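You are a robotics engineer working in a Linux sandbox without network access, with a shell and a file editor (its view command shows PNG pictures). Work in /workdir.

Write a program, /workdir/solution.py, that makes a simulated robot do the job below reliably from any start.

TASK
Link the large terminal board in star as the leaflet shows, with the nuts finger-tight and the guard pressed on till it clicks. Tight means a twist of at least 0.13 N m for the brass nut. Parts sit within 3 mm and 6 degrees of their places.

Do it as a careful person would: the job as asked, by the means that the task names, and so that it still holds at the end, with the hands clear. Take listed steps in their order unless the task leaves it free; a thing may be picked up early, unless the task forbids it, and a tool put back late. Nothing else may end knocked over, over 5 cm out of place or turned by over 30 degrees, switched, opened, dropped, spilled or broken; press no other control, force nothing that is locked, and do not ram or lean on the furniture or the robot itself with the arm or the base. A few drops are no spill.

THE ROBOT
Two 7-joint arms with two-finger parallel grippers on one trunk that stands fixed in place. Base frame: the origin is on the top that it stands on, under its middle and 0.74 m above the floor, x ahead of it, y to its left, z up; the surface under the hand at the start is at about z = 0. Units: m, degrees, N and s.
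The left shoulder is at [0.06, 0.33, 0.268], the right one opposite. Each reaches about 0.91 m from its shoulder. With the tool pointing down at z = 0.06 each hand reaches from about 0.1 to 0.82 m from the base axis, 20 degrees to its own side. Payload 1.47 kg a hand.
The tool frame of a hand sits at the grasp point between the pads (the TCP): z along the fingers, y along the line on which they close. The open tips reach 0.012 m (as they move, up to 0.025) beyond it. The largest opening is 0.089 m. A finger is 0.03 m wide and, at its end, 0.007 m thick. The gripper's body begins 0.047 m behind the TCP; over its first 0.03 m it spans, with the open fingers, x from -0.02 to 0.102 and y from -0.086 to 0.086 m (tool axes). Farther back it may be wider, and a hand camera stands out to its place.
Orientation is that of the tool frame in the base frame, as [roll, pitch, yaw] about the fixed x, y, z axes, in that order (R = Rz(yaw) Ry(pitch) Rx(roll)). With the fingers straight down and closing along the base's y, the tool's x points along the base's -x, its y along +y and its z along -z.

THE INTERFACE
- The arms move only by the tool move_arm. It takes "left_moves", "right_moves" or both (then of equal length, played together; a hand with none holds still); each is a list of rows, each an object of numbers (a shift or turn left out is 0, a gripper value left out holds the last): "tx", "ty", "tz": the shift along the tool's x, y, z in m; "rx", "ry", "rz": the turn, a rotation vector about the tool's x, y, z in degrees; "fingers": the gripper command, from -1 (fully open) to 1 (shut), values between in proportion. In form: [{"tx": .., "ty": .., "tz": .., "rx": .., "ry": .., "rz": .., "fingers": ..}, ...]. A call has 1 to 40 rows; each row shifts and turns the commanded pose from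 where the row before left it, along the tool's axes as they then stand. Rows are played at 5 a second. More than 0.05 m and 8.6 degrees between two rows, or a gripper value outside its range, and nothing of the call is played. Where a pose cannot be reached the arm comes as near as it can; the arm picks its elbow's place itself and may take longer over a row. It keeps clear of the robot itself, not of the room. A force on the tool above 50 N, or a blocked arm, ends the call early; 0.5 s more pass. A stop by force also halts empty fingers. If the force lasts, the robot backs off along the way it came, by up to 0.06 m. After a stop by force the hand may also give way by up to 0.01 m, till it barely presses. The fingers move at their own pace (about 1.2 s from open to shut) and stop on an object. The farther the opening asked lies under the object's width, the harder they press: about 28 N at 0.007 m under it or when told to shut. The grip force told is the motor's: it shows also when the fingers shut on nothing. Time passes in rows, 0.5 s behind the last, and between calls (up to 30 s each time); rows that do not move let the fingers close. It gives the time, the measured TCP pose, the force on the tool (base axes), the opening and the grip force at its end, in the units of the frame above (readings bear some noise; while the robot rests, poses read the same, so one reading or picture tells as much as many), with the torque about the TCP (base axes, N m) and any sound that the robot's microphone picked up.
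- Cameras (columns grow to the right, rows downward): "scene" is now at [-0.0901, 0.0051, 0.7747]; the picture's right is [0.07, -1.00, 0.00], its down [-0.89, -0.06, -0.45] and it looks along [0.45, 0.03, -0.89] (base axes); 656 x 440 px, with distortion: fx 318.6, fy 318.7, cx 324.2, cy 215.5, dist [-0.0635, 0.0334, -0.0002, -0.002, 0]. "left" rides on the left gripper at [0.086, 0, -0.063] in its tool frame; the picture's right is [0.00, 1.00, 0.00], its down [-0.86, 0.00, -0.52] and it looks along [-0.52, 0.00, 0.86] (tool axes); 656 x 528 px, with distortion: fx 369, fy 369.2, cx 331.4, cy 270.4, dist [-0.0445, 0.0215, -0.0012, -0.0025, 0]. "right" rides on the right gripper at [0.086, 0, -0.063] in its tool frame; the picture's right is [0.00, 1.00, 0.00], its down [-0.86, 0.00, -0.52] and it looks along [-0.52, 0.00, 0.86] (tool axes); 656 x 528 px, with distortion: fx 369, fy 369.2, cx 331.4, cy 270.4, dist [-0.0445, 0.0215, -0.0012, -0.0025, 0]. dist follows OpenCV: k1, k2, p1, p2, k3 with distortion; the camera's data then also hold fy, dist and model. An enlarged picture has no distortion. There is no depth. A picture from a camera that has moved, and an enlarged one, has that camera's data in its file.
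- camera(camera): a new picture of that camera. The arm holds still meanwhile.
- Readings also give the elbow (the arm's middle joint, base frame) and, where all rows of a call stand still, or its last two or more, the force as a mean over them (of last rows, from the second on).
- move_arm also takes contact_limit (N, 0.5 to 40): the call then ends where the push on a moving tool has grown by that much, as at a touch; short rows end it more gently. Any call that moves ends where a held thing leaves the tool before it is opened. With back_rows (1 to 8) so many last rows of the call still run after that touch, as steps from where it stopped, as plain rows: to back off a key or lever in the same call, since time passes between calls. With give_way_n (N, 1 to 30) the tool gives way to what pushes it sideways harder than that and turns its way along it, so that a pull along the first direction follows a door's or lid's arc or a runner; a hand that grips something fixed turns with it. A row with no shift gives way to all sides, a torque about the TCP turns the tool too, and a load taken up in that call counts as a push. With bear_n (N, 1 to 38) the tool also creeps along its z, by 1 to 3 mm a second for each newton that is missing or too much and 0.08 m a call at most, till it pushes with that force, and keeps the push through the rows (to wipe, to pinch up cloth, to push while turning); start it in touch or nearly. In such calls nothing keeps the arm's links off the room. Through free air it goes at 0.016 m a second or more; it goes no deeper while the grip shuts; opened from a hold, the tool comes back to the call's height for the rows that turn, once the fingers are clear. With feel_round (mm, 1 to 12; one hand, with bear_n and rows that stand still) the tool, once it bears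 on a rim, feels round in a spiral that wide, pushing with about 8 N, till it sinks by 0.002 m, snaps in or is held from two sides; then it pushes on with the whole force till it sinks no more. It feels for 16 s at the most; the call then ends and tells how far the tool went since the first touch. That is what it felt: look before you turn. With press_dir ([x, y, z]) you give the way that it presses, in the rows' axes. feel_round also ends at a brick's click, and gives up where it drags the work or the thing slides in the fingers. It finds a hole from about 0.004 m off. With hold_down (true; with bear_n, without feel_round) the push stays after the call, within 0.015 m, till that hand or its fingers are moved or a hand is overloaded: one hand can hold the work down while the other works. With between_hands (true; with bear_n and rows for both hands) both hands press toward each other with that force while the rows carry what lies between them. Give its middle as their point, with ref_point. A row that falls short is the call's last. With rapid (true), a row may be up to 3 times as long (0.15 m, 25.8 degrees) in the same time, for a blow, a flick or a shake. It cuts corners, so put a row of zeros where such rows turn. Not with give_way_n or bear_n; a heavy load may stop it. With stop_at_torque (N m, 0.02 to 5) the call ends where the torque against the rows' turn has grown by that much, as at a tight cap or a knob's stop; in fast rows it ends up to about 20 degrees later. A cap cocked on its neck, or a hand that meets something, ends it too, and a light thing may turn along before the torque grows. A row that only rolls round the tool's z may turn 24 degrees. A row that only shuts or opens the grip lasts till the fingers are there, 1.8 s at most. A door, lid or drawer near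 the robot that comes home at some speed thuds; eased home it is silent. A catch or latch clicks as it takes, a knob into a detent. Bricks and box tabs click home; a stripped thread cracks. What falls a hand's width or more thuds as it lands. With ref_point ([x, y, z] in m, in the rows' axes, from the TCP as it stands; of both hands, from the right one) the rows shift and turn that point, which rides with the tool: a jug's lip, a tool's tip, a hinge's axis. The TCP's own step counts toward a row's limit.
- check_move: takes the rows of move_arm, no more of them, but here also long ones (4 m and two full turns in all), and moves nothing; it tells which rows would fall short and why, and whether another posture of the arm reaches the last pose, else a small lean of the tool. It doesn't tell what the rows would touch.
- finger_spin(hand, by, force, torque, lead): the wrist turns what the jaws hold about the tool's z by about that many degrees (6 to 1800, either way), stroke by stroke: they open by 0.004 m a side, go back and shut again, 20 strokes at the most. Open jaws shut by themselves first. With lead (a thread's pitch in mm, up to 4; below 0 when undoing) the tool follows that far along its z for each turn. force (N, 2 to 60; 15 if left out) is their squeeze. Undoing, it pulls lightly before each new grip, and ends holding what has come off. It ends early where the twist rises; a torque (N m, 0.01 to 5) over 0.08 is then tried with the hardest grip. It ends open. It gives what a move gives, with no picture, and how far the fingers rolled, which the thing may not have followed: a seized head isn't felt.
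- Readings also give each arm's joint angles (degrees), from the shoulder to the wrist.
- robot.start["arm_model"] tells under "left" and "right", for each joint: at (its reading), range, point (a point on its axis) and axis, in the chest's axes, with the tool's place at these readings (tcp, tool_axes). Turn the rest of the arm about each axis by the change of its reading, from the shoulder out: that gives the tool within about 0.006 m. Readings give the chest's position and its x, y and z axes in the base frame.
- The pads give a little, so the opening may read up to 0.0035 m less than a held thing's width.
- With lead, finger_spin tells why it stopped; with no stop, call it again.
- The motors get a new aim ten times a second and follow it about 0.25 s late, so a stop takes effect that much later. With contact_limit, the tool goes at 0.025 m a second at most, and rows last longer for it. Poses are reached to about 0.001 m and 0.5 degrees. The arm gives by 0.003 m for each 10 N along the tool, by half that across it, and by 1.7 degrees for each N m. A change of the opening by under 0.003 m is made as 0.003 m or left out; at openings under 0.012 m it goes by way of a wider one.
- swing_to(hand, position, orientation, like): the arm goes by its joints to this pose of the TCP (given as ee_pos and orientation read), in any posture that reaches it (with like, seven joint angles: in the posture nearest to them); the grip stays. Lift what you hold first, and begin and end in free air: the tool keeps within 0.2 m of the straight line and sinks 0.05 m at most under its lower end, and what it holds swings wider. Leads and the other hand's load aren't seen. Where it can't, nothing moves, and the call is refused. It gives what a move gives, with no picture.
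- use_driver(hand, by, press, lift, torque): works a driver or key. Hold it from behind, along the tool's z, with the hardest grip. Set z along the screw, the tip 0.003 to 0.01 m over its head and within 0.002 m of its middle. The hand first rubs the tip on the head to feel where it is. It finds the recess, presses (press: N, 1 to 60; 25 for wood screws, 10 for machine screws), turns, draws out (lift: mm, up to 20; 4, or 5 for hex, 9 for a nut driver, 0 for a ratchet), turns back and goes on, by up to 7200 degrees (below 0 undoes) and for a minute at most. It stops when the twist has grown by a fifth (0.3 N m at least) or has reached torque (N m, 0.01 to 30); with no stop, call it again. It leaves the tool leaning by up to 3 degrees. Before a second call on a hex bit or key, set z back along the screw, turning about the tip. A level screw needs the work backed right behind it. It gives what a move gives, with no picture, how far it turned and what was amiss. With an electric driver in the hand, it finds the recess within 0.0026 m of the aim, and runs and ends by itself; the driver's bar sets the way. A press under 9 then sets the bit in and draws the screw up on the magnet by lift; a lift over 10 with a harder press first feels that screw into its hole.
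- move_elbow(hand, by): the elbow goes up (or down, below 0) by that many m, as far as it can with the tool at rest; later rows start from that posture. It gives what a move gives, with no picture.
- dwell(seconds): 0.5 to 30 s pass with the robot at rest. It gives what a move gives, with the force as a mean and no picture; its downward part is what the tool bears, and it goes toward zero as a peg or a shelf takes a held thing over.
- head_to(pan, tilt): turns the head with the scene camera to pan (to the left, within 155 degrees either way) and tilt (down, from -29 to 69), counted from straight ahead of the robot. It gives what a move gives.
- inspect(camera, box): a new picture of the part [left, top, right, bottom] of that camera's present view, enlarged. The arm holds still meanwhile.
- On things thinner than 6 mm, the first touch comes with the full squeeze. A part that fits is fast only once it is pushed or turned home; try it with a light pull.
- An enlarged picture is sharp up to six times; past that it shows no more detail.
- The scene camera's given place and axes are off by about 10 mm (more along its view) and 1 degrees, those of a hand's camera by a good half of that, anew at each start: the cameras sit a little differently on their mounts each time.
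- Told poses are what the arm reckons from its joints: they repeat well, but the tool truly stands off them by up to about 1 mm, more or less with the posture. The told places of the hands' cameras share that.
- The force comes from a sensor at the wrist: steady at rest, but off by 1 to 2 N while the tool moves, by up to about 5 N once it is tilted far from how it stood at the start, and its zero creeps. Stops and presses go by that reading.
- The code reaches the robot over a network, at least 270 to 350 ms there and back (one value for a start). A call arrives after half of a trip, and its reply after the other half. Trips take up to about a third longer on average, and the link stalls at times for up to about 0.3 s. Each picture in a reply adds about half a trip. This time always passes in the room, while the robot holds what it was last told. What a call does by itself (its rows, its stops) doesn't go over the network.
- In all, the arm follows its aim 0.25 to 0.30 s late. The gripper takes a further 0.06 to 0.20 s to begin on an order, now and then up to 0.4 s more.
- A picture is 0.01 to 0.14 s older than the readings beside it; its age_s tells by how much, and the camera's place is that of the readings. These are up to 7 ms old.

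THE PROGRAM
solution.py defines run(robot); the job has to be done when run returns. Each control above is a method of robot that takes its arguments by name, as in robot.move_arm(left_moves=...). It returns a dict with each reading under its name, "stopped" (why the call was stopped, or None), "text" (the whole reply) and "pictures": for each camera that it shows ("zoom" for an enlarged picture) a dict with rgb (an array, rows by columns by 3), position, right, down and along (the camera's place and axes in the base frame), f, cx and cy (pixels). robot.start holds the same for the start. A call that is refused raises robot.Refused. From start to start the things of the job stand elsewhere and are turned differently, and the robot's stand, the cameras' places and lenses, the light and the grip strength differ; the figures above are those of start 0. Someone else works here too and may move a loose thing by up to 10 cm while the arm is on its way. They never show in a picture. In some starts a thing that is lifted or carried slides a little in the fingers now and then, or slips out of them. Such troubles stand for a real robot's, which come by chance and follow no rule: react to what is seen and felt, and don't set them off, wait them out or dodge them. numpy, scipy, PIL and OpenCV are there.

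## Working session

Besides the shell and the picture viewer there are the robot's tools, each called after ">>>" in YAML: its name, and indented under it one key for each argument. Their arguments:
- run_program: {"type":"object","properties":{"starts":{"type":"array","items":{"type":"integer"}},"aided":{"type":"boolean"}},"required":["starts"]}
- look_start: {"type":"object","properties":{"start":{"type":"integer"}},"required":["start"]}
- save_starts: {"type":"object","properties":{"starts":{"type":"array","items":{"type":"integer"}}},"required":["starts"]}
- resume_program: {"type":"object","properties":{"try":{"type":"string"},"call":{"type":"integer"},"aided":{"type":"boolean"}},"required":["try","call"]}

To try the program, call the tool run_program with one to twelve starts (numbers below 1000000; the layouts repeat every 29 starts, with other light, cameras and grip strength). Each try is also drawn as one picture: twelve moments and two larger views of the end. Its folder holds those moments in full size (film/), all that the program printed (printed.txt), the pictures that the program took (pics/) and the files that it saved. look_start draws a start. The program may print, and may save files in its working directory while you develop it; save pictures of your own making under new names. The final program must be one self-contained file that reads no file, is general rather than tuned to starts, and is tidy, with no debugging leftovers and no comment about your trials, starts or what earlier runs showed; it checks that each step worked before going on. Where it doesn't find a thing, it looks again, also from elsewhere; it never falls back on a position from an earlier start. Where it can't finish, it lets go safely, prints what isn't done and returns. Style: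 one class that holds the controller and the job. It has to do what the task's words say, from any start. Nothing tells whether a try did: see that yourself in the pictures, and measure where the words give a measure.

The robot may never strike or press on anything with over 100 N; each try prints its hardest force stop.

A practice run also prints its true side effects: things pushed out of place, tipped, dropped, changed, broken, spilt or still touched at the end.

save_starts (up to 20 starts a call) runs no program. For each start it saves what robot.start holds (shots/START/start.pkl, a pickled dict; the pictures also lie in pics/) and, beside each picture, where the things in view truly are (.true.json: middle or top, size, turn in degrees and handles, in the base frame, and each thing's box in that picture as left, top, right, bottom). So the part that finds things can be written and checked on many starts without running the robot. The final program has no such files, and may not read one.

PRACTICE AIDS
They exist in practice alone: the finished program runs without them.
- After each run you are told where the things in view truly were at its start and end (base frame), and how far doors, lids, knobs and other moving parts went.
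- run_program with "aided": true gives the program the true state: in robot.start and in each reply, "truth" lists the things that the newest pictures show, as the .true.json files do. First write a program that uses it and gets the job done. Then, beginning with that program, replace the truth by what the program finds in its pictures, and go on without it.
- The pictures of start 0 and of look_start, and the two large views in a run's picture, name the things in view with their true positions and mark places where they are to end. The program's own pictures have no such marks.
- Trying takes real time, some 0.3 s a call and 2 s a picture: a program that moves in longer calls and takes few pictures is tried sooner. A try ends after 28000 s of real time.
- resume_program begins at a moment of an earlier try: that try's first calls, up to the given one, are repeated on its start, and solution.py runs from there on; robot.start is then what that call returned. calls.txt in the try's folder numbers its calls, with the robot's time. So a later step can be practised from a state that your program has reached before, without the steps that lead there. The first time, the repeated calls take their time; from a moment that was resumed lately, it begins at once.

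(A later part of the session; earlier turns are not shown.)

```bash
cd /workdir && cat src/40_bench.py src/50_take.py
```

```text
    # ------------------------------------------------------ knowing the bench

    @staticmethod
    def bounds(kind):
        return np.outer(PARTS[kind]["size"], (-0.5, 0.5)).ravel()

    def parts(self):
        """The loose and the fitted parts, each with its pose."""
        return [*self.loose, *((kind, self.board @ place) for kind, place in self.fitted)]

    def solids(self, without=None):
        """All that is known to stand on the bench, as boxes with their frames."""
        return ([(self.board, box) for box in BOARD_SOLIDS] + self.furniture
                + [(pose, box) for kind, pose in self.stands for box in PARTS[kind]["stand"]]
                + [(pose, self.bounds(kind)) for kind, pose in self.parts() if pose is not without])

    def obstacles(self, part):
        """The solids in the surroundings of a part, with the foot of the robot's camera pole."""
        solids = self.solids(without=part) + [(np.eye(4), box) for box in CAMERA_POLE]
        return [solid for solid in solids if self.box_distance(part[:3, 3], *solid) < 260]

    def note_furniture(self, view):
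        """Notes the wall behind the board, and the leaflet; tells whether the view shows the leaflet."""
        leaflet = self.find_leaflet(view)
        if leaflet is not None:
            self.furniture = [(self.pose(self.board[0, 3]), box) for box in BACK_WALL] + [(leaflet, LEAFLET_SHEET)]
        return leaflet is not None

    def find_furniture(self):
        """Finds the board and the leaflet roughly with the scene camera, turning the head if need be."""
        for turn in (None, (0, 58), (-20, 58), (20, 58)):
            if turn:
                self.call("head_to", pan=turn[0], tilt=turn[1])
            view = self.look("scene")
            self.board = self.find_board(view)
            if self.board is not None and self.note_furniture(view):
                return
        raise RuntimeError("the board or the leaflet is not to be seen")

    def hover(self, point, z, twist, back=0.0):
        """Takes the open hand over a point, or short of it on the camera's side; tells whether it got there."""
        goal = self.around(self.side, *self.polar(self.side, self.pose(*point)), z, twist) @ self.pose(-back)
        stops = self.route(self.side, goal, min(z, TRAVEL_HEIGHT))
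        return stops is not None and not self.move(self.side, *stops, gap=FULL_GAP)

    def calibrate(self):
        """Looks at the board's marks from several sides to fix the board and the seat of the hand's camera."""
        sign, views = SIDES[self.side], []
        for x, y, z, twist in ((0, 0, 165, -100), (0, 0, 165, 0), (0, 0, 165, 100), (-25, 40, 125, 40),
                               (25, -20, 140, -50), (0, 20, 190, 60)):
            if self.hover(self.apply(self.board, (x, y * sign, 0)), z, twist * sign):
                views.append(self.look(self.side))
            if len(views) >= 4:
                start = self.board, self.mount_error[self.side]
                for turn in (0, 180):
                    self.board, self.mount_error[self.side] = start[0] @ self.pose(yaw=turn), start[1]
                    if self.fit_views(views):
                        return
                self.board, self.mount_error[self.side] = start
        raise RuntimeError(f"the {self.side} hand's camera does not make out the board's marks")

    def fit_views(self, views):
        spread, sightings = ((15, 15, 1e-3, 3), (6, 6, 6, 0.8, 0.8, 0.8)), []
        for view in views:
            sightings.append((view, *self.sight_marks(view, self.board, 30)))
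            self.adjust(sightings, *spread)
        sightings = [(view, *self.sight_marks(view, self.board, 2)) for view in views]
        return sum(len(places) for _, places, _ in sightings) >= 22 and self.adjust(sightings, *spread) < 0.6

    def fix_board(self, view):
        """Corrects the board's pose for the arm's present posture."""
        sighting = (view, *self.sight_marks(view, self.board, 3))
        if len(sighting[1]) >= 2:
            self.adjust([sighting], (1, 1, 0.5, 0.3))

    def fix_scene(self, view):
        """Corrects the seat of the scene camera by the board's marks, and with it the leaflet's pose."""
        rough = self.find_board(view)
        shown = self.board if rough is None else self.pose(*(rough - self.board)[:2, 3]) @ self.board
        close = self.enlarge(view, shown[:3, 3], 100)
        self.adjust([(close, *self.sight_marks(close, shown, 30))], (1e-3,) * 4, (6, 6, 10, 0.7, 0.7, 0.7))
        self.note_furniture(view)

    def hints(self, view, kind):
        """Points where a view suggests a part, leaving out the board, the leaflet and what cannot be the one sought."""
        known = [(self.board, box) for box in BOARD_SOLIDS[1:]]
        known += [(self.board @ place, self.bounds(other)) for other, place in self.fitted]
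        known += [(pose, self.bounds(other) * 1.15) for other, pose in self.loose
                  if other != kind or kind in self.astray]
        return self.spot(view, kind, known + self.furniture[-1:])

    def enter(self, kind, pose):
        self.forget(kind, pose, 14 + PARTS[kind]["size"][1] / 4)
        self.loose.append((kind, pose))

    def forget(self, kind, pose, within=0.01):
        self.loose = [part for part in self.loose
                      if part[0] != kind or np.linalg.norm((part[1] - pose)[:3, 3]) > within]

    def lose(self, kind, pose):
        """Notes that a part may now lie anyhow, somewhere near a pose."""
        self.astray[kind] = pose[:3, 3]
        self.forget(kind, pose)

    def wanted(self, kind):
        """How many parts of a kind are still to be fitted."""
        return sum(other == kind for other, _ in STEPS[len(self.fitted):])

    def waiting(self, kind):
        return [pose for other, pose in self.loose if other == kind]

    def notice(self, view, kind, prior=None):
        """Enters the upright parts of a kind that a view shows, and gives their poses. With a prior pose it takes only
        the nearest part, which there may also be known by its edges alone, as glare can hide its colour."""
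        wanted, size = self.wanted(kind), PARTS[kind]["size"]
        points, found = self.hints(view, kind)[:wanted + 3], []
        if prior is not None:
            points, wanted = [prior[:3, 3]] + sorted(points, key=lambda point: np.linalg.norm(point - prior[:3, 3])), 1
        for point in points:
            if len(found) < wanted and all(self.box_distance(point, pose, self.bounds(kind)) > 6 for pose in found):
                close = self.enlarge(view, point, 0.9 * max(size) + 4)
                quality, pose = self.match(close, kind, point)
                if prior is not None and point is points[0]:
                    share, settled = self.settle(close, kind, prior)
                    quality, pose = max((quality, pose), (0.7 * share, settled), key=lambda fit: fit[0])
                if quality > 0.45:
                    found.append(pose)
                    self.enter(kind, pose)
                    if "stand" in PARTS[kind] and pose[2, 3] > size[2] / 2 + 3:
                        others = [stand for stand in self.stands if np.linalg.norm((stand[1] - pose)[:3, 3]) > 28]
                        self.stands = others + [(kind, pose)]
        return found

    def overviews(self):
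        """Views of the bench: from the scene camera, then from both hands in several directions."""
        self.use(None)
        view = self.look("scene")
        self.fix_scene(view)
        self.loose = [part for part in self.loose if part[0] in self.astray]
        for kind in PARTS:
            if kind not in self.astray:
                self.notice(view, kind)
        yield view
        for side, twist in itertools.product(SIDES, (0, 60, 120, -60, -120)):
            self.use(side)
            if self.hover(self.apply(self.board, (-60, 0, 0)), 280, twist):
                yield self.look(side)

    def sides_near(self, pose, loyalty=150):
        return sorted(SIDES, key=lambda side: self.polar(side, pose)[0] - loyalty * (side == self.side))

    def circle(self, point, radius, back=30):
        """Views of the surroundings of a point from all round; none if the hands cannot get round it."""
        for side in self.sides_near(self.pose(*point)):
            self.use(side)
            views, way = [], -1 if self.twist(side, self.hand(side)) > 0 else 1
            for twist in (-135, -45, 45, 135, 90, 0, -90):
                if len(views) < 4 and self.hover(point, TRAVEL_HEIGHT, way * twist, back):
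                    views.append(self.enlarge(self.look(side), point, radius))
            if len(views) >= 3:
                return views
        return []

    def study(self, kind, point):
        """The pose of a part that lies anyhow near a point, if looks from all round and closer looks both show one."""
        views, solids, size = self.circle(point, np.inf), self.solids(), PARTS[kind]["size"]
        guesses = self.guess_poses(views, kind, point, solids) if views else []
        fits = [self.refine(views, kind, guess, False, (3, 3, 3, 8, 8, 8), 1.2) for guess in guesses]
        resting = [(share, pose) for share, pose in fits for outline in [self.apply(pose, self.shapes[kind][:, 0])]
                   if min(self.distance(outline, solids).min(), outline[:, 2].min()) < 4
                   and not self.mistaken(kind, pose[:3, 3])]
        pose = max(resting, key=lambda fit: fit[0])[1] if resting else None
        if pose is None or self.agreement(views, kind, pose) < 0.45:
            return None
        views = self.circle(pose[:3, 3], 0.6 * max(size) + 10, 25 + min(size)) or views
        _, pose = max((self.refine(views, kind, pose @ self.pose(yaw=yaw, roll=roll), False, (2, 2, 2, 8, 8, 8), 0.8)
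                       for yaw in range(0, PARTS[kind]["period"], 20 if kind == "nut" else 180) for roll in (0, 180)),
                      key=lambda fit: fit[0])
        if kind == "guard":
            pose = self.turn_guard(views, pose)
        elif kind != "barrier" and pose[2, 2] < 0:
            pose = pose @ self.pose(roll=180)
        return pose if self.agreement(views, kind, pose) > 0.56 and not self.mistaken(kind, pose[:3, 3]) else None

    def find_waiting(self, kind):
        """The pose of an upright loose part, looked for from more and more places; of several, the one nearest to
        the board. None if there is none."""
        for view in itertools.chain([None], self.overviews()):
            if view is not None and view["camera"] != "scene":
                self.notice(view, kind)
            if self.waiting(kind):
                return min(self.waiting(kind), key=lambda pose: np.linalg.norm((pose - self.board)[:2, 3]))
        return None

    def find_astray(self, kind):
        """The pose of a part that may lie anyhow: where it was lost, where its colour shows, or on the board.
        None if there is no such part, but others of its kind are waiting."""
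        last = self.astray.setdefault(kind, self.board[:3, 3])
        on_board, studied, pose = self.apply(self.board, [(0, 60, 0), (0, -60, 0)]), [], None
        hinted = (point for view in self.overviews() for point in [*self.hints(view, kind)[:3], *on_board])
        for point in itertools.chain([last], hinted):
            if all(np.linalg.norm((point - other)[:2]) > 45 for other in studied):
                studied.append(point)
                pose = self.study(kind, point)
                if pose is not None or len(self.waiting(kind)) >= self.wanted(kind):
                    break
        del self.astray[kind]
        if pose is not None:
            self.enter(kind, pose)
        elif not self.waiting(kind):
            raise RuntimeError(f"no {kind} is to be seen")
        return pose

    # ------------------------------------------------- taking and laying down

    def placings(self, kind, part, grip):
        """Hand poses for one grip on a part, each with the way up from it, a cost, how much the pads cover, and
        whether the fingertips are held back by the bench, or by whatever else the part rests on."""
        length, width, height = grip["size"]
        reach = np.interp(width, *TIP_REACH)
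        tips = self.box_points((-15, 15, -width / 2 - 10, width / 2 + 10, -reach, -reach))
        underside = self.apply(part, self.shapes[kind][:, 0])[:, 2].min()
        snap, steepest = (14, 14) if "spare" in grip else (2.5, 51 if kind == "guard" else 40)
        for yaw, flip in itertools.product(range(0, 180, PARTS[kind]["period"]), (0, 180)):
            frame = part @ self.pose(yaw=yaw + grip["turn"][0], roll=grip["turn"][1])
            frame = frame @ self.pose(y=grip.get("aside", 0))
            level = frame @ self.pose(pitch=np.degrees(np.arctan2(frame[2, 0], frame[2, 2]))) @ self.pose(yaw=flip)
            if self.tilt(level) < snap:
                level = self.pose(*self.coords(level)[:4])
            along = frame[:3, 0] @ level[:3, :3]
            slope = along[2] / along[0] if length > 100 and abs(along[0]) > 0.7 else 0
            face = self.apply(frame, self.box_points((-length / 2, length / 2, 0, 0, -height / 2, height / 2), 0.9))
            for lean, shift in itertools.product(LEANS, grip["shifts"]) if self.tilt(level) < steepest else ():
                tip = grip["tip"] + slope * shift + 15 * abs(np.sin(np.radians(lean)))
                deepest = level @ self.pose(shift, 0, tip, 0, lean) @ self.pose(z=TIP)
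                depth = self.apply(deepest, tips)[:, 2].min() - 0.6
                for lift in {max(0, floor - depth) for floor in (0, underside * (underside > 2))}:
                    pose = self.pose(*level[:3, 2] * lift / level[2, 2]) @ deepest
                    pad = self.apply(np.linalg.inv(pose), face)
                    covered = ((np.abs(pad[:, 0]) < 15) & (pad[:, 2] > -reach)).sum()
                    if covered and (not grip["fits"] or self.tilt(np.linalg.inv(part) @ pose) < RIGHTING_TILT):
                        cost = grip["cost"] + abs(lean) + abs(shift) / 3 + 2 * lift
                        cost += self.tilt(level) * (2 if grip["fits"] else 1)
                        yield pose, level[:3, 2], cost, covered, lift > 0

    def grasps(self, kind, part, side):
        """Ways for a hand to take a part, the best first: cost, pose, way up, opening and grip."""
        solids, out = self.obstacles(part), []
        for grip in GRIPS[kind]:
            placings = list(self.placings(kind, part, grip))
            covers = [placing[3] for placing in sorted(placings, key=lambda placing: placing[2])]
            for pose, up, cost, covered, grounded in placings:
                twist, wrist = self.twist(side, pose), self.polar(side, pose @ self.pose(z=250))[0]
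                if covered < 0.4 * covers[0] or abs(twist) > 155 or wrist < 165:
                    continue
                cost += 30 * (1 - covered / max(covers)) + 1.5 * max(0, 212 - wrist) + abs(twist) / 25
                cost += abs(twist - self.twist(side, self.hand(side))) / 25
< truncated lines 259-266 >
... risk < CRAMPED)
                    out.append(dict(cost=cost + risk, rank=rank, pose=pose, up=up, grounded=grounded, gap=gap,
                                    grip=grip))
                    if fingers > 3:
                        break
        return sorted(out, key=lambda grasp: grasp["rank"])

    def fitting(self, grip, hold):
        """Whether a part so held can be fitted without being laid down and taken anew."""
        return grip["fits"] and self.tilt(hold) < FITTING_TILT

    def plan_grasp(self, kind, part, seat, loyalty):
        """Chooses a hand and a grasp, and adds to it the way to a pose above it and aside, to look from.
        None if there is no grasp."""
        grasps = {}
        for (floor, ceiling), side in itertools.product(((0, CRAMPED), (CRAMPED, 400)), self.sides_near(part, loyalty)):
            if side not in grasps:
                grasps[side] = self.grasps(kind, part, side)
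            for grasp in [grasp for grasp in grasps[side] if floor <= grasp["cost"] < ceiling][:30]:
                self.use(side)
                hold = np.linalg.inv(grasp["pose"]) @ part
                if self.fitting(grasp["grip"], hold) and not self.seatings(kind, hold, grasp["grip"], seat, 0):
                    continue
                above = self.pose(*75 * grasp["up"]) @ grasp["pose"]
                aside = max((above @ self.pose(y=y) for y in (-20, 20)), key=lambda pose: self.polar(side, pose)[0])
                stops = self.route(side, aside, onward=[above, grasp["pose"]])
                if stops:
                    return dict(grasp, stops=stops, above=above)
        return None

    def lies_low(self, kind, part):
        return self.apply(part, self.shapes[kind][:, 0])[:, 2].min() < 12

    def drags(self, kind, part):
        """Ways to press on a part with the shut fingers and draw it into the open, the best first:
        cost, hand pose and shift."""
        solids, outline = self.obstacles(part), self.apply(part, self.shapes[kind][:, 0])
        ways, stuck = [], min(0, self.distance(outline, solids).min()) - (0.7 if self.lies_low(kind, part) else 3)
        for heading in np.radians(np.arange(0, 360, 15) + self.coords(self.board)[3]):
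            steps = [self.pose(length * np.cos(heading), length * np.sin(heading)) for length in DRAG_STEPS]
            room = [self.distance(self.apply(step, outline), solids).min() for step in steps]
            ends = [i for i, length in enumerate(DRAG_STEPS) if length >= 45 and room[i] > 5 and min(room[:i]) > stuck]
            for end in ends[:1]:
                ways.append((DRAG_STEPS[end] - 45 - min(room[end], 30) - min(room[2], 15), steps[:end + 1]))
        out, surface = [], self.apply(part, self.box_points(self.bounds(kind), 3))
        spots = self.apply(part, np.array(list(itertools.product((-0.33, 0, 0.33), repeat=3))) * PARTS[kind]["size"])
        for spot, yaw in itertools.product(np.unique(spots[:, :2] // 3, axis=0) * 3 + 1.5, range(0, 360, 90)):
            pose = self.pose(*spot, 0, self.coords(self.board)[3] + yaw)
            under = self.apply(np.linalg.inv(pose), surface)
            pose = self.raised(pose, under[(np.abs(under[:, :2]) < (15, 7)).all(axis=1), 2].max() + TIP - 1)
            if abs(self.twist(self.side, pose)) > 155 or self.polar(self.side, pose)[0] < 200:
                continue
            for merit, steps in sorted(ways, key=lambda way: way[0])[:3]:
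                passed = [pose, self.raised(pose, 35), *(step @ pose for step in steps[1:])]
                fingers, body = self.clearance(passed, 0, solids)
                cost = merit + pose[2, 3] + np.linalg.norm(spot - part[:2, 3]) / 3 + 4 * max(0, 6 - fingers)
                cost += abs(self.twist(self.side, pose)) / 25
                cost += 30 * sum(np.linalg.norm(pose - other) < 8 for _, other in self.failures)
                if fingers > 1 and body > 8:
                    out.append((cost, pose, steps[-1]))
        return sorted(out, key=lambda drag: drag[0])

    def drag(self, kind, part):
        """Draws a hemmed-in part into the open with the fingertips; tells whether there was a way to try it."""
        side = self.side
        for _, pose, shift in self.drags(kind, part)[:20]:
            stops = self.route(side, self.raised(pose, 60), onward=[pose, shift @ pose])
            if stops:
                if not self.move(side, *stops, gap=0):
                    self.lower(side, self.raised(pose, -8), 12, 3)
                    pressing = self.raised(self.hand(side), -2)
                    self.move(side, pressing, shift @ pressing, step=3, contact_limit=22)
                self.rise(side)
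                self.failures.append((part, pose))
                self.lose(kind, part)
                return True
        return False

    def holding(self):
        """Whether the jaws are still kept apart by the part that they took."""
        return self.held is not None and self.gap(self.side) > max(self.held["grip"]["size"][1] - 10, 0) + 1.5

    def lift(self, kind, part):
        """Lifts the part that was just taken, first drawing it away from the arm's foot if it lies close to that.
        Tells whether it came freely."""
        hand = self.hand(self.side)
        outward = self.apply(part, self.box_points(self.bounds(kind), 10))[:, :2] - self.shoulder[self.side]
        nearest = min(outward, key=np.linalg.norm)
        away = self.pose(*nearest * max(0, 88 / np.linalg.norm(nearest) - 1))
        stops = self.raised(hand, 2), away @ self.raised(hand, 4), away @ self.raised(hand, 22)
        return not self.move(self.side, *stops, contact_limit=20)

    def poised(self, grasp):
        """Whether the hand is about at the end of the way to a grasp."""
        off = self.coords(np.linalg.inv(self.hand(self.side)) @ grasp["stops"][-1])
        return np.linalg.norm(off[:3]) < 30 and np.linalg.norm(off[3:]) < 14

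    def take(self, kind, part, grasp):
        """Goes down to a grasp, shuts the jaws and lifts; tells whether the part is in the hand. For a thin part the
        fingertips go on until they touch what it rests on, and back by as much as they gain in shutting."""
        side, grip = self.side, grasp["grip"]
        if not self.poised(grasp) and self.move(side, *grasp["stops"], gap=FULL_GAP):
            return False
        self.move(side, grasp["above"], gap=grasp["gap"])
        gain = np.interp(grip["size"][1], *TIP_REACH) - np.interp(grasp["gap"], *TIP_REACH)
        gain, beyond, limit = (gain * (gain > 1), 2.5, 4) if grasp["grounded"] else (0, 0, 8)
        self.lower(side, self.pose(*-(beyond + gain) * grasp["up"]) @ grasp["pose"], 14, limit, grasp["up"])
        if gain:
            self.move(side, self.pose(*gain * grasp["up"]) @ self.hand(side))
        x, y, z, _, pitch, _ = self.coords(np.linalg.inv(self.hand(side)) @ grasp["pose"])
        if np.linalg.norm([x, y, z]) < 2.5 + beyond / 2:
            hold = self.pose(x, 0, z, 0, pitch) @ np.linalg.inv(grasp["pose"]) @ part
            hold = max((hold @ self.pose(yaw=yaw) for yaw in range(0, 360, PARTS[kind]["period"])),
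                       key=lambda turned: turned[1, 1])
            excess = self.set_gap(side, grip["size"][1] - 10) - grip["size"][1]
            if -2.9 < excess < 1.2 + grip.get("spare", 0) and self.gap(side) > 1.5 and self.lift(kind, part):
                self.forget(kind, part)
                self.held = dict(kind=kind, pose=hold, grip=grip)
                return True
            self.set_gap(side, grasp["gap"])
        self.move(side, grasp["above"])
        return False

    def close_in(self, kind, seat):
        """Finds a part and makes sure of its pose from close by. Gives the pose and a grasp; either may be None."""
        part = None if kind in self.astray else self.find_waiting(kind)
        if part is None:
            part = self.find_astray(kind)
            return part, None if part is None else self.plan_grasp(kind, part, seat, 150)
        for looks in range(4):
            grasp = self.plan_grasp(kind, part, seat, 1000 if looks else 150)
            if grasp is None:
                self.lose(kind, part)
                return None, None
            if looks and self.poised(grasp):
                return part, grasp
            self.forget(kind, part)
            stopped = self.move(self.side, *grasp["stops"], gap=FULL_GAP)
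            seen = [] if stopped else self.notice(self.look(self.side), kind, part)
            if not seen:
                break
            part = seen[0]
        if any(np.linalg.norm((part - missed)[:3, 3]) < 10 for missed, _ in self.failures):
            self.lose(kind, part)
        self.failures.append((part, grasp["pose"]))
        return None, None

    def pick(self, kind, seat):
        """Takes a part and lifts it; if a grasp fails, others are tried. One that is hemmed in is drawn clear: at once
        if it lies low, but only as a last resort if it lies on the board, from where it might fall into the box."""
        self.failures = []
        for attempt in range(15):
            part, grasp = self.close_in(kind, seat)
            if part is None:
                continue
            if grasp is None or grasp["cost"] >= CRAMPED and self.lies_low(kind, part) == (attempt % 3 < 2):
                if self.drag(kind, part):
                    continue
            if grasp:
                if self.take(kind, part, grasp):
                    return
                self.failures.append((part, grasp["pose"]))
            self.lose(kind, part)
        raise RuntimeError(f"the {kind} could not be picked up")

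    def held_points(self, hand):
        return self.apply(hand @ self.held["pose"], self.shapes[self.held["kind"]][:, 0])

    def carrying_height(self, goal):
        """The height of the hand at which the held part passes over the board, on its way to a hand pose."""
        hang = max(hand[2, 3] - self.held_points(hand)[:, 2].min() for hand in (self.hand(self.side), np.eye(4), goal))
        top = max([61] + [place[2, 3] + PARTS[kind]["size"][2] / 2 for kind, place in self.fitted])
        return max(hang, TIP) + top + 24

    def let_go(self, room):
        self.set_gap(self.side, self.gap(self.side) + room)
        self.held = None

    def laying_poses(self):
        """Tilts and heights of the hand that lay the held part on the bench, each with the pose in which the part
        should come to rest; the nearest to a good way to rest first."""
        kind, hold, options = self.held["kind"], self.held["pose"], {}
        for (axis, cost), limit in itertools.product(PARTS[kind]["rests"], (56, 40, 28)):
            up = hold[:3, :3] @ axis
            needed, about = np.degrees(np.arccos(np.clip(up[2], -1, 1))), np.array([up[1], -up[0], 0])
            hand, righted, about = np.eye(4), np.eye(4), about / (np.linalg.norm(about) + 1e-9)
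            for pose, angle in ((hand, min(needed, limit)), (righted, needed)):
                pose[:3, :3] = Rotation.from_rotvec(about * angle, degrees=True).as_matrix()
            fingers, body = (self.apply(hand, part)[:, 2].min()
                             for part in self.hand_points(self.held["grip"]["size"][1] + 4))
            bottom = self.held_points(hand)[:, 2].min()
            fall = max(0, bottom - min(fingers - 0.5, body - 11))
            options[cost + 100 * (needed > 135) + needed - 0.8 * min(needed, limit) + 2 * fall] = (
                self.raised(hand, fall - bottom), self.raised(righted @ hold, -self.held_points(righted)[:, 2].min()))
        return [options[cost] for cost in sorted(options)]

    def free_spots(self, solids):
        """Spots of the bench that have room for the held part, the most open and the easiest to reach first."""
        side, spots = self.side, {}
        for distance, bearing in itertools.product((290, 350, 410, 470), range(-96, 97, 12)):
            spot = self.around(side, distance, bearing, 0)
            (x, y), room = (spot - self.board)[:2, 3], self.distance(spot[:3, 3], solids)
            if (spot[0, 3] > 130 and x < 190 and SIDES[side] * spot[1, 3] > -60 and abs(y) < 510
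                    and room > 25 + max(PARTS[self.held["kind"]]["size"]) / 2):
                way = np.linalg.norm((spot - self.hand(side))[:2, 3])
                spots[abs(distance - 400) / 3 + way / 10 - min(room, 150)] = spot
        return [spots[cost] for cost in sorted(spots)]

    def layings(self):
        """Hand poses that lay the held part on a free spot, each with the grasp that would take it again from there.
        Those with the best such grasp come first, with a little chance in it, so that a failed way is not repeated."""
        side, solids = self.side, self.solids() + [(np.eye(4), box) for box in CAMERA_POLE]
        spots = self.free_spots(solids)
        for (tilted, rest), first in itertools.product(self.laying_poses()[:3], (0, 4, 8)):
            options = {}
            for spot, yaw in itertools.product(spots[first:first + 4], range(0, 360, 45)):
                place = spot @ self.pose(yaw=yaw - np.degrees(np.arctan2(rest[1, 0], rest[0, 0])))
                goal = place @ tilted
                twist, wrist = self.twist(side, goal), self.polar(side, goal @ self.pose(z=290))[0]
                if (abs(twist) < 150 and wrist > 250
                        and min(self.clearance([goal, goal @ self.pose(z=45)], 60, solids)) > 10):
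                    for grasp in self.grasps(self.held["kind"], place @ rest, side)[:1]:
                        options[grasp["rank"] + abs(twist) / 15 + self.random.uniform(0, 10)] = goal, grasp
            yield from (options[cost] for cost in sorted(options))

    def laying_route(self):
        """Stops that bring the held part over a free spot of the bench, and the hand pose that lays it there; None if
        there is no such spot."""
        for goal, grasp in self.layings():
            stops = self.route(self.side, self.raised(goal, 45), self.carrying_height(goal),
                               onward=[goal, goal @ self.pose(z=45)])
            if stops and self.route(self.side, self.pose(*75 * grasp["up"]) @ grasp["pose"], onward=[grasp["pose"]]):
                return stops, goal
        return None

    def lay_down(self):
        """Lays the held part on a free spot of the bench or, if none is in reach, on whatever is under it. A tilted
        hand draws back level at first, so that its upper finger tips the part over."""
        side, kind = self.side, self.held["kind"]
        here = self.hand(side)
        stops, goal = self.laying_route() or ([here], self.raised(here, TIP - here[2, 3]))
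        if not self.move(side, *stops):
            self.lower(side, self.raised(goal, -2), 12, 3)
        self.lose(kind, self.hand(side) @ self.held["pose"])
        self.let_go(4)
        level = self.pose(*30 * self.hand(side)[:2, 2]) @ self.hand(side)
        self.move(side, level, level @ self.pose(z=45), step=8)
```

```bash
cd /workdir && cat src/60_fit.py; cat src/90_dev.py; cat tmp/h.py tmp/m1.py tmp/ed.py
```

```text
    # ----------------------------------------------------------- fitting a part

    def seatings(self, kind, hold, grip, seat, room):
        """The turns of a seat that leave the fingers some room with a part so held, by the twist that they need."""
        goals = [(self.board @ seat @ self.pose(yaw=yaw) @ np.linalg.inv(hold), seat @ self.pose(yaw=yaw))
                 for yaw in range(0, 360, PARTS[kind]["period"])]
        goals.sort(key=lambda goal: abs(self.twist(self.side, goal[0])))
        return [turned for goal, turned in goals
                for fingers, body in [self.clearance([goal], grip["size"][1] + 9, self.solids())]
                if fingers > room and body > room + 5]

    def carry(self, seat):
        """Brings the held part over its seat. Gives the seat, turned to suit the hand; None if it did not get there."""
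        side, kind, hold = self.side, self.held["kind"], self.held["pose"]
        for seat in self.seatings(kind, hold, self.held["grip"], seat, -3):
            goal = self.board @ seat @ np.linalg.inv(hold)
            height = self.carrying_height(goal)
            over = self.raised(goal, height - goal[2, 3])
            stops = self.route(side, over, height, [goal])
            if stops:
                # Lengthwise to the box's wall the link could fall into the gap behind it, so it is turned first.
                turned = self.pose(*(stops[0] - over)[:3, 3]) @ over
                if kind == "link" and self.reachable(side, [stops[0], turned, *stops[1:], goal]):
                    stops.insert(1, turned)
                if self.move(side, *stops):
                    return None
                self.move(side, self.raised(goal, PARTS[kind]["entry"] + 16), contact_limit=5)
                return seat if self.holding() else None
        return None

    def check_hold(self, view):
        """Corrects the held part's pose where the hand's camera clearly shows that it slid down or tipped."""
        kind, hand = self.held["kind"], self.hand(self.side)
        expected = hand @ self.held["pose"]
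        view = self.enlarge(view, expected[:3, 3], 0.5 * max(PARTS[kind]["size"]) + 10)
        order = [0, 1, 2, 3, 4, 5] if abs(self.held["pose"][1, 1]) > 0.7 else [1, 0, 2, 3, 5, 4]
        aside, down = [-0.6, 0, 0.6], np.arange(-16, 3, 0.5)
        choices = []
        for margin, axes in ((0, ([-1, 0, 1], aside, [-1, 0, 1], [0], [0], [0])),
                             (0.05, ([0], aside, down, [0], [0], [0])),
                             (0.2, (np.arange(-4, 4.1, 0.5), aside, down, [0], np.arange(-9, 10, 1.5), [0]))):
            for start in self.scan(view, kind, expected, False, [axes[i] for i in order], 0.5):
                share, pose = self.refine([view], kind, start, False, (0.6, 0.6, 0.6, 0.3, 0.5, 0.5), 0.5)
                change = self.coords(np.linalg.inv(expected) @ pose) * [len(axes[i]) > 3 for i in order]
                choices.append((max(share, 0.3) - margin, change))
        self.held["pose"] = self.held["pose"] @ self.pose(*max(choices, key=lambda choice: choice[0])[1])

    def insert(self, seat):
        """Lowers the held part onto its seat, feeling for it if it meets a rim; tells whether it got there."""
        side, spec = self.side, PARTS[self.held["kind"]]
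        slack, self.clicked = min(0.6 * spec["entry"], 5.5), False
        for _ in range(3):
            view = self.look(side)
            self.fix_board(view)
            self.check_hold(view)
            goal = self.board @ seat @ np.linalg.inv(self.held["pose"])
            self.lower(side, self.raised(goal, -2), spec["entry"] + 2, spec["push"])
            if self.holding() and slack < self.hand(side)[2, 3] - goal[2, 3] < spec["entry"] + 8:
                down = -(self.hand(side) @ TOOL_TO_HAND)[2, :3]
                self.play(side, [{}] * 10, bear_n=14, feel_round=3, press_dir=list(down))
            short = self.hand(side)[2, 3] - goal[2, 3]
            if not self.holding() or short <= slack:
                return self.holding()
            self.move(side, self.raised(self.hand(side), 8), self.raised(goal, max(spec["entry"] + 16, short + 8)))
        return False

    def upright(self, place, period):
        """The upright hand pose with the fingertips at a place on the board that needs the least twist."""
        poses = [self.board @ place @ self.pose(z=TIP, yaw=yaw) for yaw in range(0, 360, period)]
        return min(poses, key=lambda pose: abs(self.twist(self.side, pose)))

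    def seen_at(self, kind, place):
        """Looks at a place on the board, if need be from several sides. Gives the pose of the part that stands on or
        straight over it, relative to the place; None if there is none. A barrier may as well stand beside its slot."""
        side, turns = self.side, range(0, 60, 5) if kind == "nut" else [0]
        grids = [([0], [0], np.arange(-3, 18, 0.5), turns, [0], [0])]
        if kind == "barrier":
            grids.append((range(-9, 10), np.r_[-14:-4:0.5, 4.5:14.5:0.5], [0], range(-9, 10, 3), [0], [0]))
        self.rise(side)
        self.move(side, self.hand(side), gap=FULL_GAP)
        for twist in (None, -50, 50):
            if twist is None or self.hover(self.apply(self.board, place[:3, 3]), 170, twist):
                view = self.look(side)
                self.fix_board(view)
                pose = self.board @ place
                view = self.enlarge(view, pose[:3, 3], 0.9 * max(PARTS[kind]["size"]) + 4)
                fits = [self.refine([view], kind, start, True, (0.5, 0.5, 2, 3, 1, 1), 0.5)
                        for axes in grids for start in self.scan(view, kind, pose, True, axes, 0.5)]
                share, found = max(fits, key=lambda fit: fit[0])
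                found = np.linalg.inv(pose) @ found
                if share > 0.55 and abs(found[1, 3]) < 3 and found[2, 3] > -2.6:
                    return found
        return None

    def embrace(self, nut):
        """Sets the open jaws round a nut on its stud."""
        side = self.side
        grip = self.upright(self.pose(*nut[:3, 3] + (0, 0, NUT_TIP), yaw=self.coords(nut)[3]), 60)
        off = self.coords(np.linalg.inv(self.hand(side)) @ grip)
        if np.linalg.norm(off[3:]) > 5 or np.linalg.norm(off[:3]) > 15:
            self.rise(side, grip[2, 3] + 16)
            self.move(side, self.raised(grip, max(16, self.hand(side)[2, 3] - grip[2, 3])),
                      gap=PARTS["nut"]["size"][1] + 9)
        self.lower(side, grip, 10, 5)

    def run_down(self, place, height):
        """Turns a nut down from a height over its place until it has stopped twice. Between the stages the fingertips
        are set level with it, as their rubbing on the link would feel like tightness. Gives the height that is left
        by the count of turns, and whether the nut ended tight."""
        side, stops = self.side, 0
        for _ in range(12):
            stopped = self.call("finger_spin", hand=side, by=float(np.clip(180 * height / THREAD_PITCH, 360, 1080)),
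                                lead=THREAD_PITCH, torque=TIGHT)
            text = self.reading["text"]
            height -= THREAD_PITCH * abs(float(re.search(r"fingers rolled: (-?[\d.]+)", text).group(1))) / 360
            stops = stops + 1 if stopped else 0
            if stops == 2 or height < -3.5:
                break
            level = (self.board @ place)[2, 3] + max(height, 0) + NUT_TIP + TIP
            self.move(side, self.raised(self.hand(side), level - self.hand(side)[2, 3]))
        slipped = re.search(r"slip, at about ([\d.]+)", text)
        twist = TIGHT if "torque asked" in text else float(slipped.group(1)) if slipped else 0
        return height, stops == 2 and twist > 0.75 * TIGHT

    def unscrew(self, nut):
        """Takes a nut off its stud again."""
        side, grip = self.side, GRIPS["nut"][0]
        self.embrace(nut)
        for _ in range(3):
            self.call("finger_spin", hand=side, by=-1080, lead=-THREAD_PITCH, torque=3 * TIGHT)
            if self.gap(side) < grip["size"][1] + 4:
                self.held = dict(kind="nut", pose=self.pose(z=-TIP - NUT_TIP), grip=grip)
                if self.move(side, self.raised(self.hand(side), 20), contact_limit=10):
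                    self.let_go(9)
                return

    def screw_home(self, place, nut):
        """Runs the nut down until it is tight on the link; one that jams or does not bite is taken off again.
        Tells whether it is home."""
        for _ in range(3):
            self.embrace(nut)
            left, tight = self.run_down(place, (nut - place)[2, 3])
            found = self.seen_at("nut", place)
            if tight and (abs(left) < 0.5 or found is not None and found[2, 3] < 0.4):
                return True
            if found is None:
                return False
            nut = place @ found
            if tight:
                break
        self.unscrew(nut)
        return False

    def press_home(self, kind, place, forces):
        """Presses on a part's top with the shut fingers, harder each time; tells whether it is home. The guard is
        pressed until it clicks."""
        side = self.side
        top = self.upright(place @ self.pose(z=PARTS[kind]["size"][2] / 2 + np.interp(0, *TIP_REACH) - TIP), 180)
        self.rise(side, top[2, 3] + 35)
        self.move(side, self.raised(top, 35), gap=0)
        if not self.lower(side, self.raised(top, -3), 12, 3):
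            return False
        for force in forces:
            proud = (self.hand(side) - top)[2, 3]
            if proud > 9 or proud < 1 and (self.clicked or kind != "guard"):
                break
            self.move(side, self.raised(top, -15), step=2, contact_limit=force)
        return (self.hand(side) - top)[2, 3] < 2.2

    def fasten(self, kind, place, seat):
        """Screws or presses home the part that was just set on its seat; tells whether it now sits in its place."""
        if kind == "nut":
            return self.screw_home(place, seat)
        if kind != "link" and not self.press_home(kind, place, (24, 32) if kind == "guard" else (14, 22)):
            return False
        found = self.seen_at(kind, place)
        return found is not None and found[2, 3] < 7 and self.tilt(found) < 6

    def fit(self, kind, place):
        """Does one step of the leaflet, starting over with the part wherever it ends up if something goes wrong."""
        entrance = self.raised(place, PARTS[kind]["release"])
        for _ in range(16):
            self.pick(kind, entrance)
            seat = self.carry(entrance) if self.fitting(self.held["grip"], self.held["pose"]) else None
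            if seat is not None and self.insert(seat):
                self.let_go(9)
                if self.fasten(kind, place, seat):
                    self.fitted.append((kind, place))
                    return
            if self.holding():
                self.lay_down()
            else:
                self.held = None
                self.lose(kind, self.hand(self.side))
        raise RuntimeError(f"the {kind} could not be fitted")

    def work(self):
        for side in SIDES:
            self.park(side)
        self.find_furniture()
        for side in SIDES:
            self.use(side)
            self.calibrate()
        for kind, place in STEPS:
            self.fit(kind, self.pose(*place))

    def withdraw(self):
        """Lets go of what is still held, on the bench, and takes the hands clear."""
        if self.holding():
            self.lay_down()
        self.use(None)

    def run(self):
        for stage in (self.work, self.withdraw):
            try:
                stage()
            except Exception as trouble:
                print(f"Stopped: {trouble}.")
        missing = [kind for kind, _ in STEPS[len(self.fitted):]]
        if missing:
            print("Not fitted: " + ", ".join(missing) + ".")
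        elif not self.clicked:
            print("All parts are in their places, but the guard was not heard to click.")
        else:
            print("The board is linked in star.")


# ---------------------------------------------------------------- development wrapper
import sys, pickle, traceback, time as _time
np.set_printoptions(precision=1, suppress=True, linewidth=250)
KIND = {'star link': 'link', 'brass nut': 'nut', 'phase barrier': 'barrier', 'finger guard': 'guard'}
LOG = open('log.txt', 'w')
def log(*a): print(*a, file=LOG, flush=True)
class Spy:
    def __init__(s, robot):
        s.r = robot; s.start = robot.start; s.Refused = robot.Refused; s.n = 0; s.truth = robot.start.get('truth') or []; s.job = None; s.t = 0; s.npic = 0
    def __getattr__(s, name):
        def f(**k):
            r = getattr(s.r, name)(**k); s.n += 1
            if r.get('truth'): s.truth = r['truth']
            if name == 'camera' and k['camera'] == 'scene': s.scene_truth = r.get('truth') or []
            if name in ('camera', 'inspect'):
                log(f'  #{s.n} {name} {k}'); return r
            if name == 'check_move':
                if 'every row' not in r['text']: log(f'  #{s.n} check: no', r['text'][:150].replace('\n', ' '))
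                return r
            side = k.get('hand') or ('left' if 'left_moves' in k else 'right')
            kk = {a: (len(b) if a.endswith('moves') else b) for a, b in k.items() if a not in ('position', 'orientation', 'like', 'hand', 'press_dir')}
            j = s.job; j.reading = r; s.t = r['time']
            extra = [l[:170] for l in r['text'].split('\n') if not re.match(r'(time|left_|right_|chest|head pan|truth|left joints|right joints)', l) and l.strip()]
            log(f'  #{s.n} t{r["time"]:.0f} {name} {side[0]} {list(kk.values())[:1]} {dict(list(kk.items())[1:]) or ""}', j.coords(j.hand(side)), 'F', j.force(side), 'g%.1f' % j.gap(side), extra or '')
            return r
        return f
def true_err(job, kind, pose):
    T = [t for t in job.robot.truth if KIND.get(t['name']) == kind]
    if not T: return ''
    t = min(T, key=lambda t: np.linalg.norm(np.array(t['centre']) * 1000 - pose[:3, 3])); c = job.coords(pose)
    return f"err {c[:3] - np.array(t['centre']) * 1000} yaw {job.wrap(c[3] - t['yaw'] - 90 * (kind == 'barrier'), PARTS[kind]['period']):.1f} tilt {t['tilt']}"
def short(job, v):
    if isinstance(v, np.ndarray): return str(job.coords(v)) if v.shape == (4, 4) else str(v)
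    if isinstance(v, dict): return v.get('camera', '{}')
    if isinstance(v, (list, tuple)): return '[' + ', '.join(short(job, x) for x in v[:4]) + ']'
    if isinstance(v, float): return '%.2f' % v
    return str(v)
def trace(name, enter=False):
    old = getattr(StarLinker, name)
    def f(job, *a, **k):
        if enter: log(f'> {name}', *[short(job, x) for x in a])
        if name == 'study': job._q = []
        was = job.held and job.held['pose']; nl = len(job.loose)
        t = _time.process_time(); r = old(job, *a, **k); more = ''
        if name in ('match', 'settle'): more = true_err(job, a[1], r[1])
        if name == 'check_hold': more = 'moved ' + short(job, np.linalg.inv(was) @ job.held['pose']) + ' ' + true_err(job, job.held['kind'], job.hand(job.side) @ job.held['pose'])
        if name == 'fix_scene': more = 'mount ' + short(job, job.mount_error['scene']) + ' leaflet ' + short(job, job.furniture[-1][0] @ job.pose(z=151))
        if name in ('fix_board', 'calibrate', 'find_furniture'): more = 'board ' + short(job, job.board) + ' mount ' + (short(job, job.mount_error[job.side]) if job.side else '')
        if name == 'study': more = ('' if r is None else true_err(job, a[0], r)) + ' q ' + str(np.round(job.__dict__.get('_q', []), 2).tolist()[-3:])
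        if name == 'plan_grasp': g = r; more = 'none' if g is None else f"{job.side} cost {g['cost']:.0f} gap {g['gap']} grip {GRIPS[a[0]].index(g['grip'])} {short(job, g['pose'])}"
        if name == 'settle' and sys._getframe(1).f_code.co_name == 'match': return r
        if name == 'refine':
            job._last = r[0]; return r
        if name == 'agreement': job._q.append(r); return r
        if name == 'drags': log('< drags', len(r), *([('%.0f' % r[0][0]), short(job, r[0][1]), r[0][2][:2, 3]] if r else [])); return r
        if name == 'laying_route': log('< laying_route', r and short(job, r[1]), r and short(job, r[1] @ job.held['pose']), '(%.1fs)' % (_time.process_time() - t)); return r
        if name == 'seen_at': more = 'q %.2f' % job._last
        if name in ('fit', 'lay_down'): more = str([(KIND[t['name']], t['centre'], t['yaw'], t['tilt']) for t in job.robot.truth if KIND.get(t['name']) == (a[0] if a else '')])
        log(f'< {name}', *([] if enter else [short(job, x) for x in a if isinstance(x, str)]), '=', '' if name == 'plan_grasp' else short(job, r), more, '(%.1fs)' % (_time.process_time() - t))
        return r
    setattr(StarLinker, name, f)
for n in ('fit', 'pick', 'carry', 'insert', 'screw_home', 'press_home', 'study', 'lay_down'): trace(n, True)
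for n in ('match', 'settle', 'check_hold', 'fix_board', 'fix_scene', 'calibrate', 'find_furniture', 'plan_grasp', 'seen_at', 'take', 'run_down', 'unscrew', 'refine', 'agreement', 'drags', 'laying_route'): trace(n)
def _tb(name):
    old = getattr(StarLinker, name)
    def f(job):
        try: return old(job)
        except Exception: log(traceback.format_exc()); raise
    setattr(StarLinker, name, f)
_tb('work'); _tb('withdraw')
def run(robot):
    spy = Spy(robot); job = spy.job = StarLinker(spy)
    try: job.run()
    except Exception: print(traceback.format_exc()[-700:]); log(traceback.format_exc())
    print('t', spy.t, 'calls', spy.n, 'astray', list(job.astray))
import sys,pickle,cv2,time,re,json,os,glob,numpy as np
sys.path.insert(0,'/workdir'); import build
np.set_printoptions(precision=1,suppress=True,linewidth=200)
src=''.join(build.expand(n) for n in ('00_head','01_const','main'))
open(f'/tmp/sol{os.getpid()}.py','w').write(src); exec(compile(src,f'/tmp/sol{os.getpid()}.py','exec'))
START=pickle.load(open(glob.glob('/workdir/shots/*/start.pkl')[0],'rb'))
class R:
    start=START
    class Refused(Exception): pass
    def camera(s,camera): return {'pictures':{camera:s.pic}}
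    def inspect(s,camera,box): return {'pictures':{'zoom':s.pic}}
    def check_move(s,**k): return {'text':'every row is in reach'}
def make(): return StarLinker(R())
def view(v,f,cam):
    j=json.load(open(f[:-4]+'.json')); j['rgb']=cv2.imread(f)[:,:,::-1]; v.robot.pic=j; return v.look(cam)
def nums(s): return np.array([float(x) for x in s.split()])
def walk(v,run):
    """yields (line no, line, pictures so far) keeping board and mounts up to date"""
    L=open(run+'/log.txt').read().split('\n'); pics=sorted(glob.glob(run+'/pics/*.png'),key=lambda f:int(os.path.basename(f).split('_')[0]))[3:]
    got=[]; sides=iter(('left','right')); v.step=-1
    for n,l in enumerate(L):
        m=re.match(r'< calibrate.*board \[(.*?)\] mount \[(.*?)\]',l)
        if m: v.board=v.pose(*nums(m[1])); v.mount_error[next(sides)]=v.pose(*nums(m[2]))
        m=re.match(r'< fix_board.*board \[(.*?)\]',l)
        if m: v.board=v.pose(*nums(m[1]))
        m=re.match(r"  #\d+ (camera|inspect) \{'camera': '(\w+)'",l)
        if m:
            if len(got)>=len(pics): return
            got.append((pics[len(got)],m[2],m[1]))
        if l.startswith('> fit'): v.step+=1
        yield n,l,got
def overlay(v,vw,kind,pose,pad=0.75,rest=True,txt=''):
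    P=v.edge_pairs(vw,kind,pose,rest)[:,0]; uv=v.project(vw,v.apply(pose,P)); c=(uv.max(0)+uv.min(0))/2; h=int(np.ptp(uv,axis=0).max()*pad)+4
    k=160/h; M=np.array([[k,0,160-k*c[0]],[0,k,160-k*c[1]]]); im=cv2.warpAffine(vw['rgb'],M,(320,320),flags=cv2.INTER_CUBIC).clip(0,255).astype(np.uint8)
    for p in uv@M[:,:2].T+M[:,2]: cv2.circle(im,(int(round(p[0])),int(round(p[1]))),1,(255,0,255),-1)
    cv2.putText(im,txt,(3,14),0,.45,(255,255,0),1); return im
def mont(ims,cols,out,w=320,h=320):
    ims=[cv2.resize(np.uint8(np.clip(i,0,255))[:,:,::-1],(w,h),interpolation=cv2.INTER_AREA) for i in ims]
    while len(ims)%cols: ims.append(np.zeros_like(ims[0]))
    cv2.imwrite(out,np.vstack([np.hstack(ims[i:i+cols]) for i in range(0,len(ims),cols)]))
def all_studies(pat):
    """studies with the true centre where a later study of the same search found it"""
    v=make(); out=[]
    for run in sorted(glob.glob(f'/workdir/runs/{pat}')):
        if not os.path.exists(run+'/log.txt'): continue
        cur=None; open_=[]
        for n,l,got in walk(v,run):
            m=re.match(r'> study (\w+) \[(.*?)\]',l)
            if m: cur=dict(kind=m[1],point=nums(m[2]),k=len(got),name=f'{os.path.basename(run)}:{n}',board=v.board.copy(),mount=dict(v.mount_error),true=None,step=v.step)
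            if l.startswith('> pick') or l.startswith('< take') or l.startswith('< drags'): open_=[]
            if l.startswith('< study') and cur:
                cur['pics']=[g for g in got[cur['k']:] if g[2]=='camera'][:4]
                m=re.match(r'< study = \[(.*?)\] err \[(.*?)\] yaw (\S+) tilt (\S+)',l); cur['found']=bool(m); open_.append(cur); out.append(cur)
                if m:
                    for o in open_: o['true']=nums(m[1])[:3]-nums(m[2]); o['pose']=v.pose(*nums(m[1]))
                cur=None
    return out
exec(open('/workdir/tmp/h.py').read())
v=make()
for s in all_studies('033_start270'):
    if s['kind']=='barrier' and s['step']==2 and s['name'].endswith('345'):
        v.board=s['board']; v.mount_error=s['mount']; v.fitted=[(k,v.pose(*p)) for k,p in STEPS[:5]]
        v.stands=[('barrier',v.pose(144.4,-257.7,30))]
        views=[view(v,f,c) for f,c,_ in s['pics']]; v.circle=lambda *a: views
        p=v.study('barrier',s['point']); print(s['name'],s['point'],s['found'] and v.coords(s['pose']), None if p is None else v.coords(p),flush=True)
def sub(f, a, b):
    f='/workdir/src/'+f+'.py'; s=open(f).read(); assert s.count(a)==1, (f,s.count(a),a); open(f,'w').write(s.replace(a,b))
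def redef(f, name, text, upto=None):
    """replace method(s) from def name up to the next def (or def upto)"""
    import re
    f='/workdir/src/'+f+'.py'; s=open(f).read(); i=s.index(f'    def {name}(')
    if upto: j=s.index(f'    def {upto}(')
    else:
        m=re.search(r'\n\n    (def |@|# --)',s[i:]); j=i+m.start()+2 if m else len(s)
    open(f,'w').write(s[:i]+text.strip('\n')+'\n'+('\n' if j<len(s) else '')+s[j:])
```

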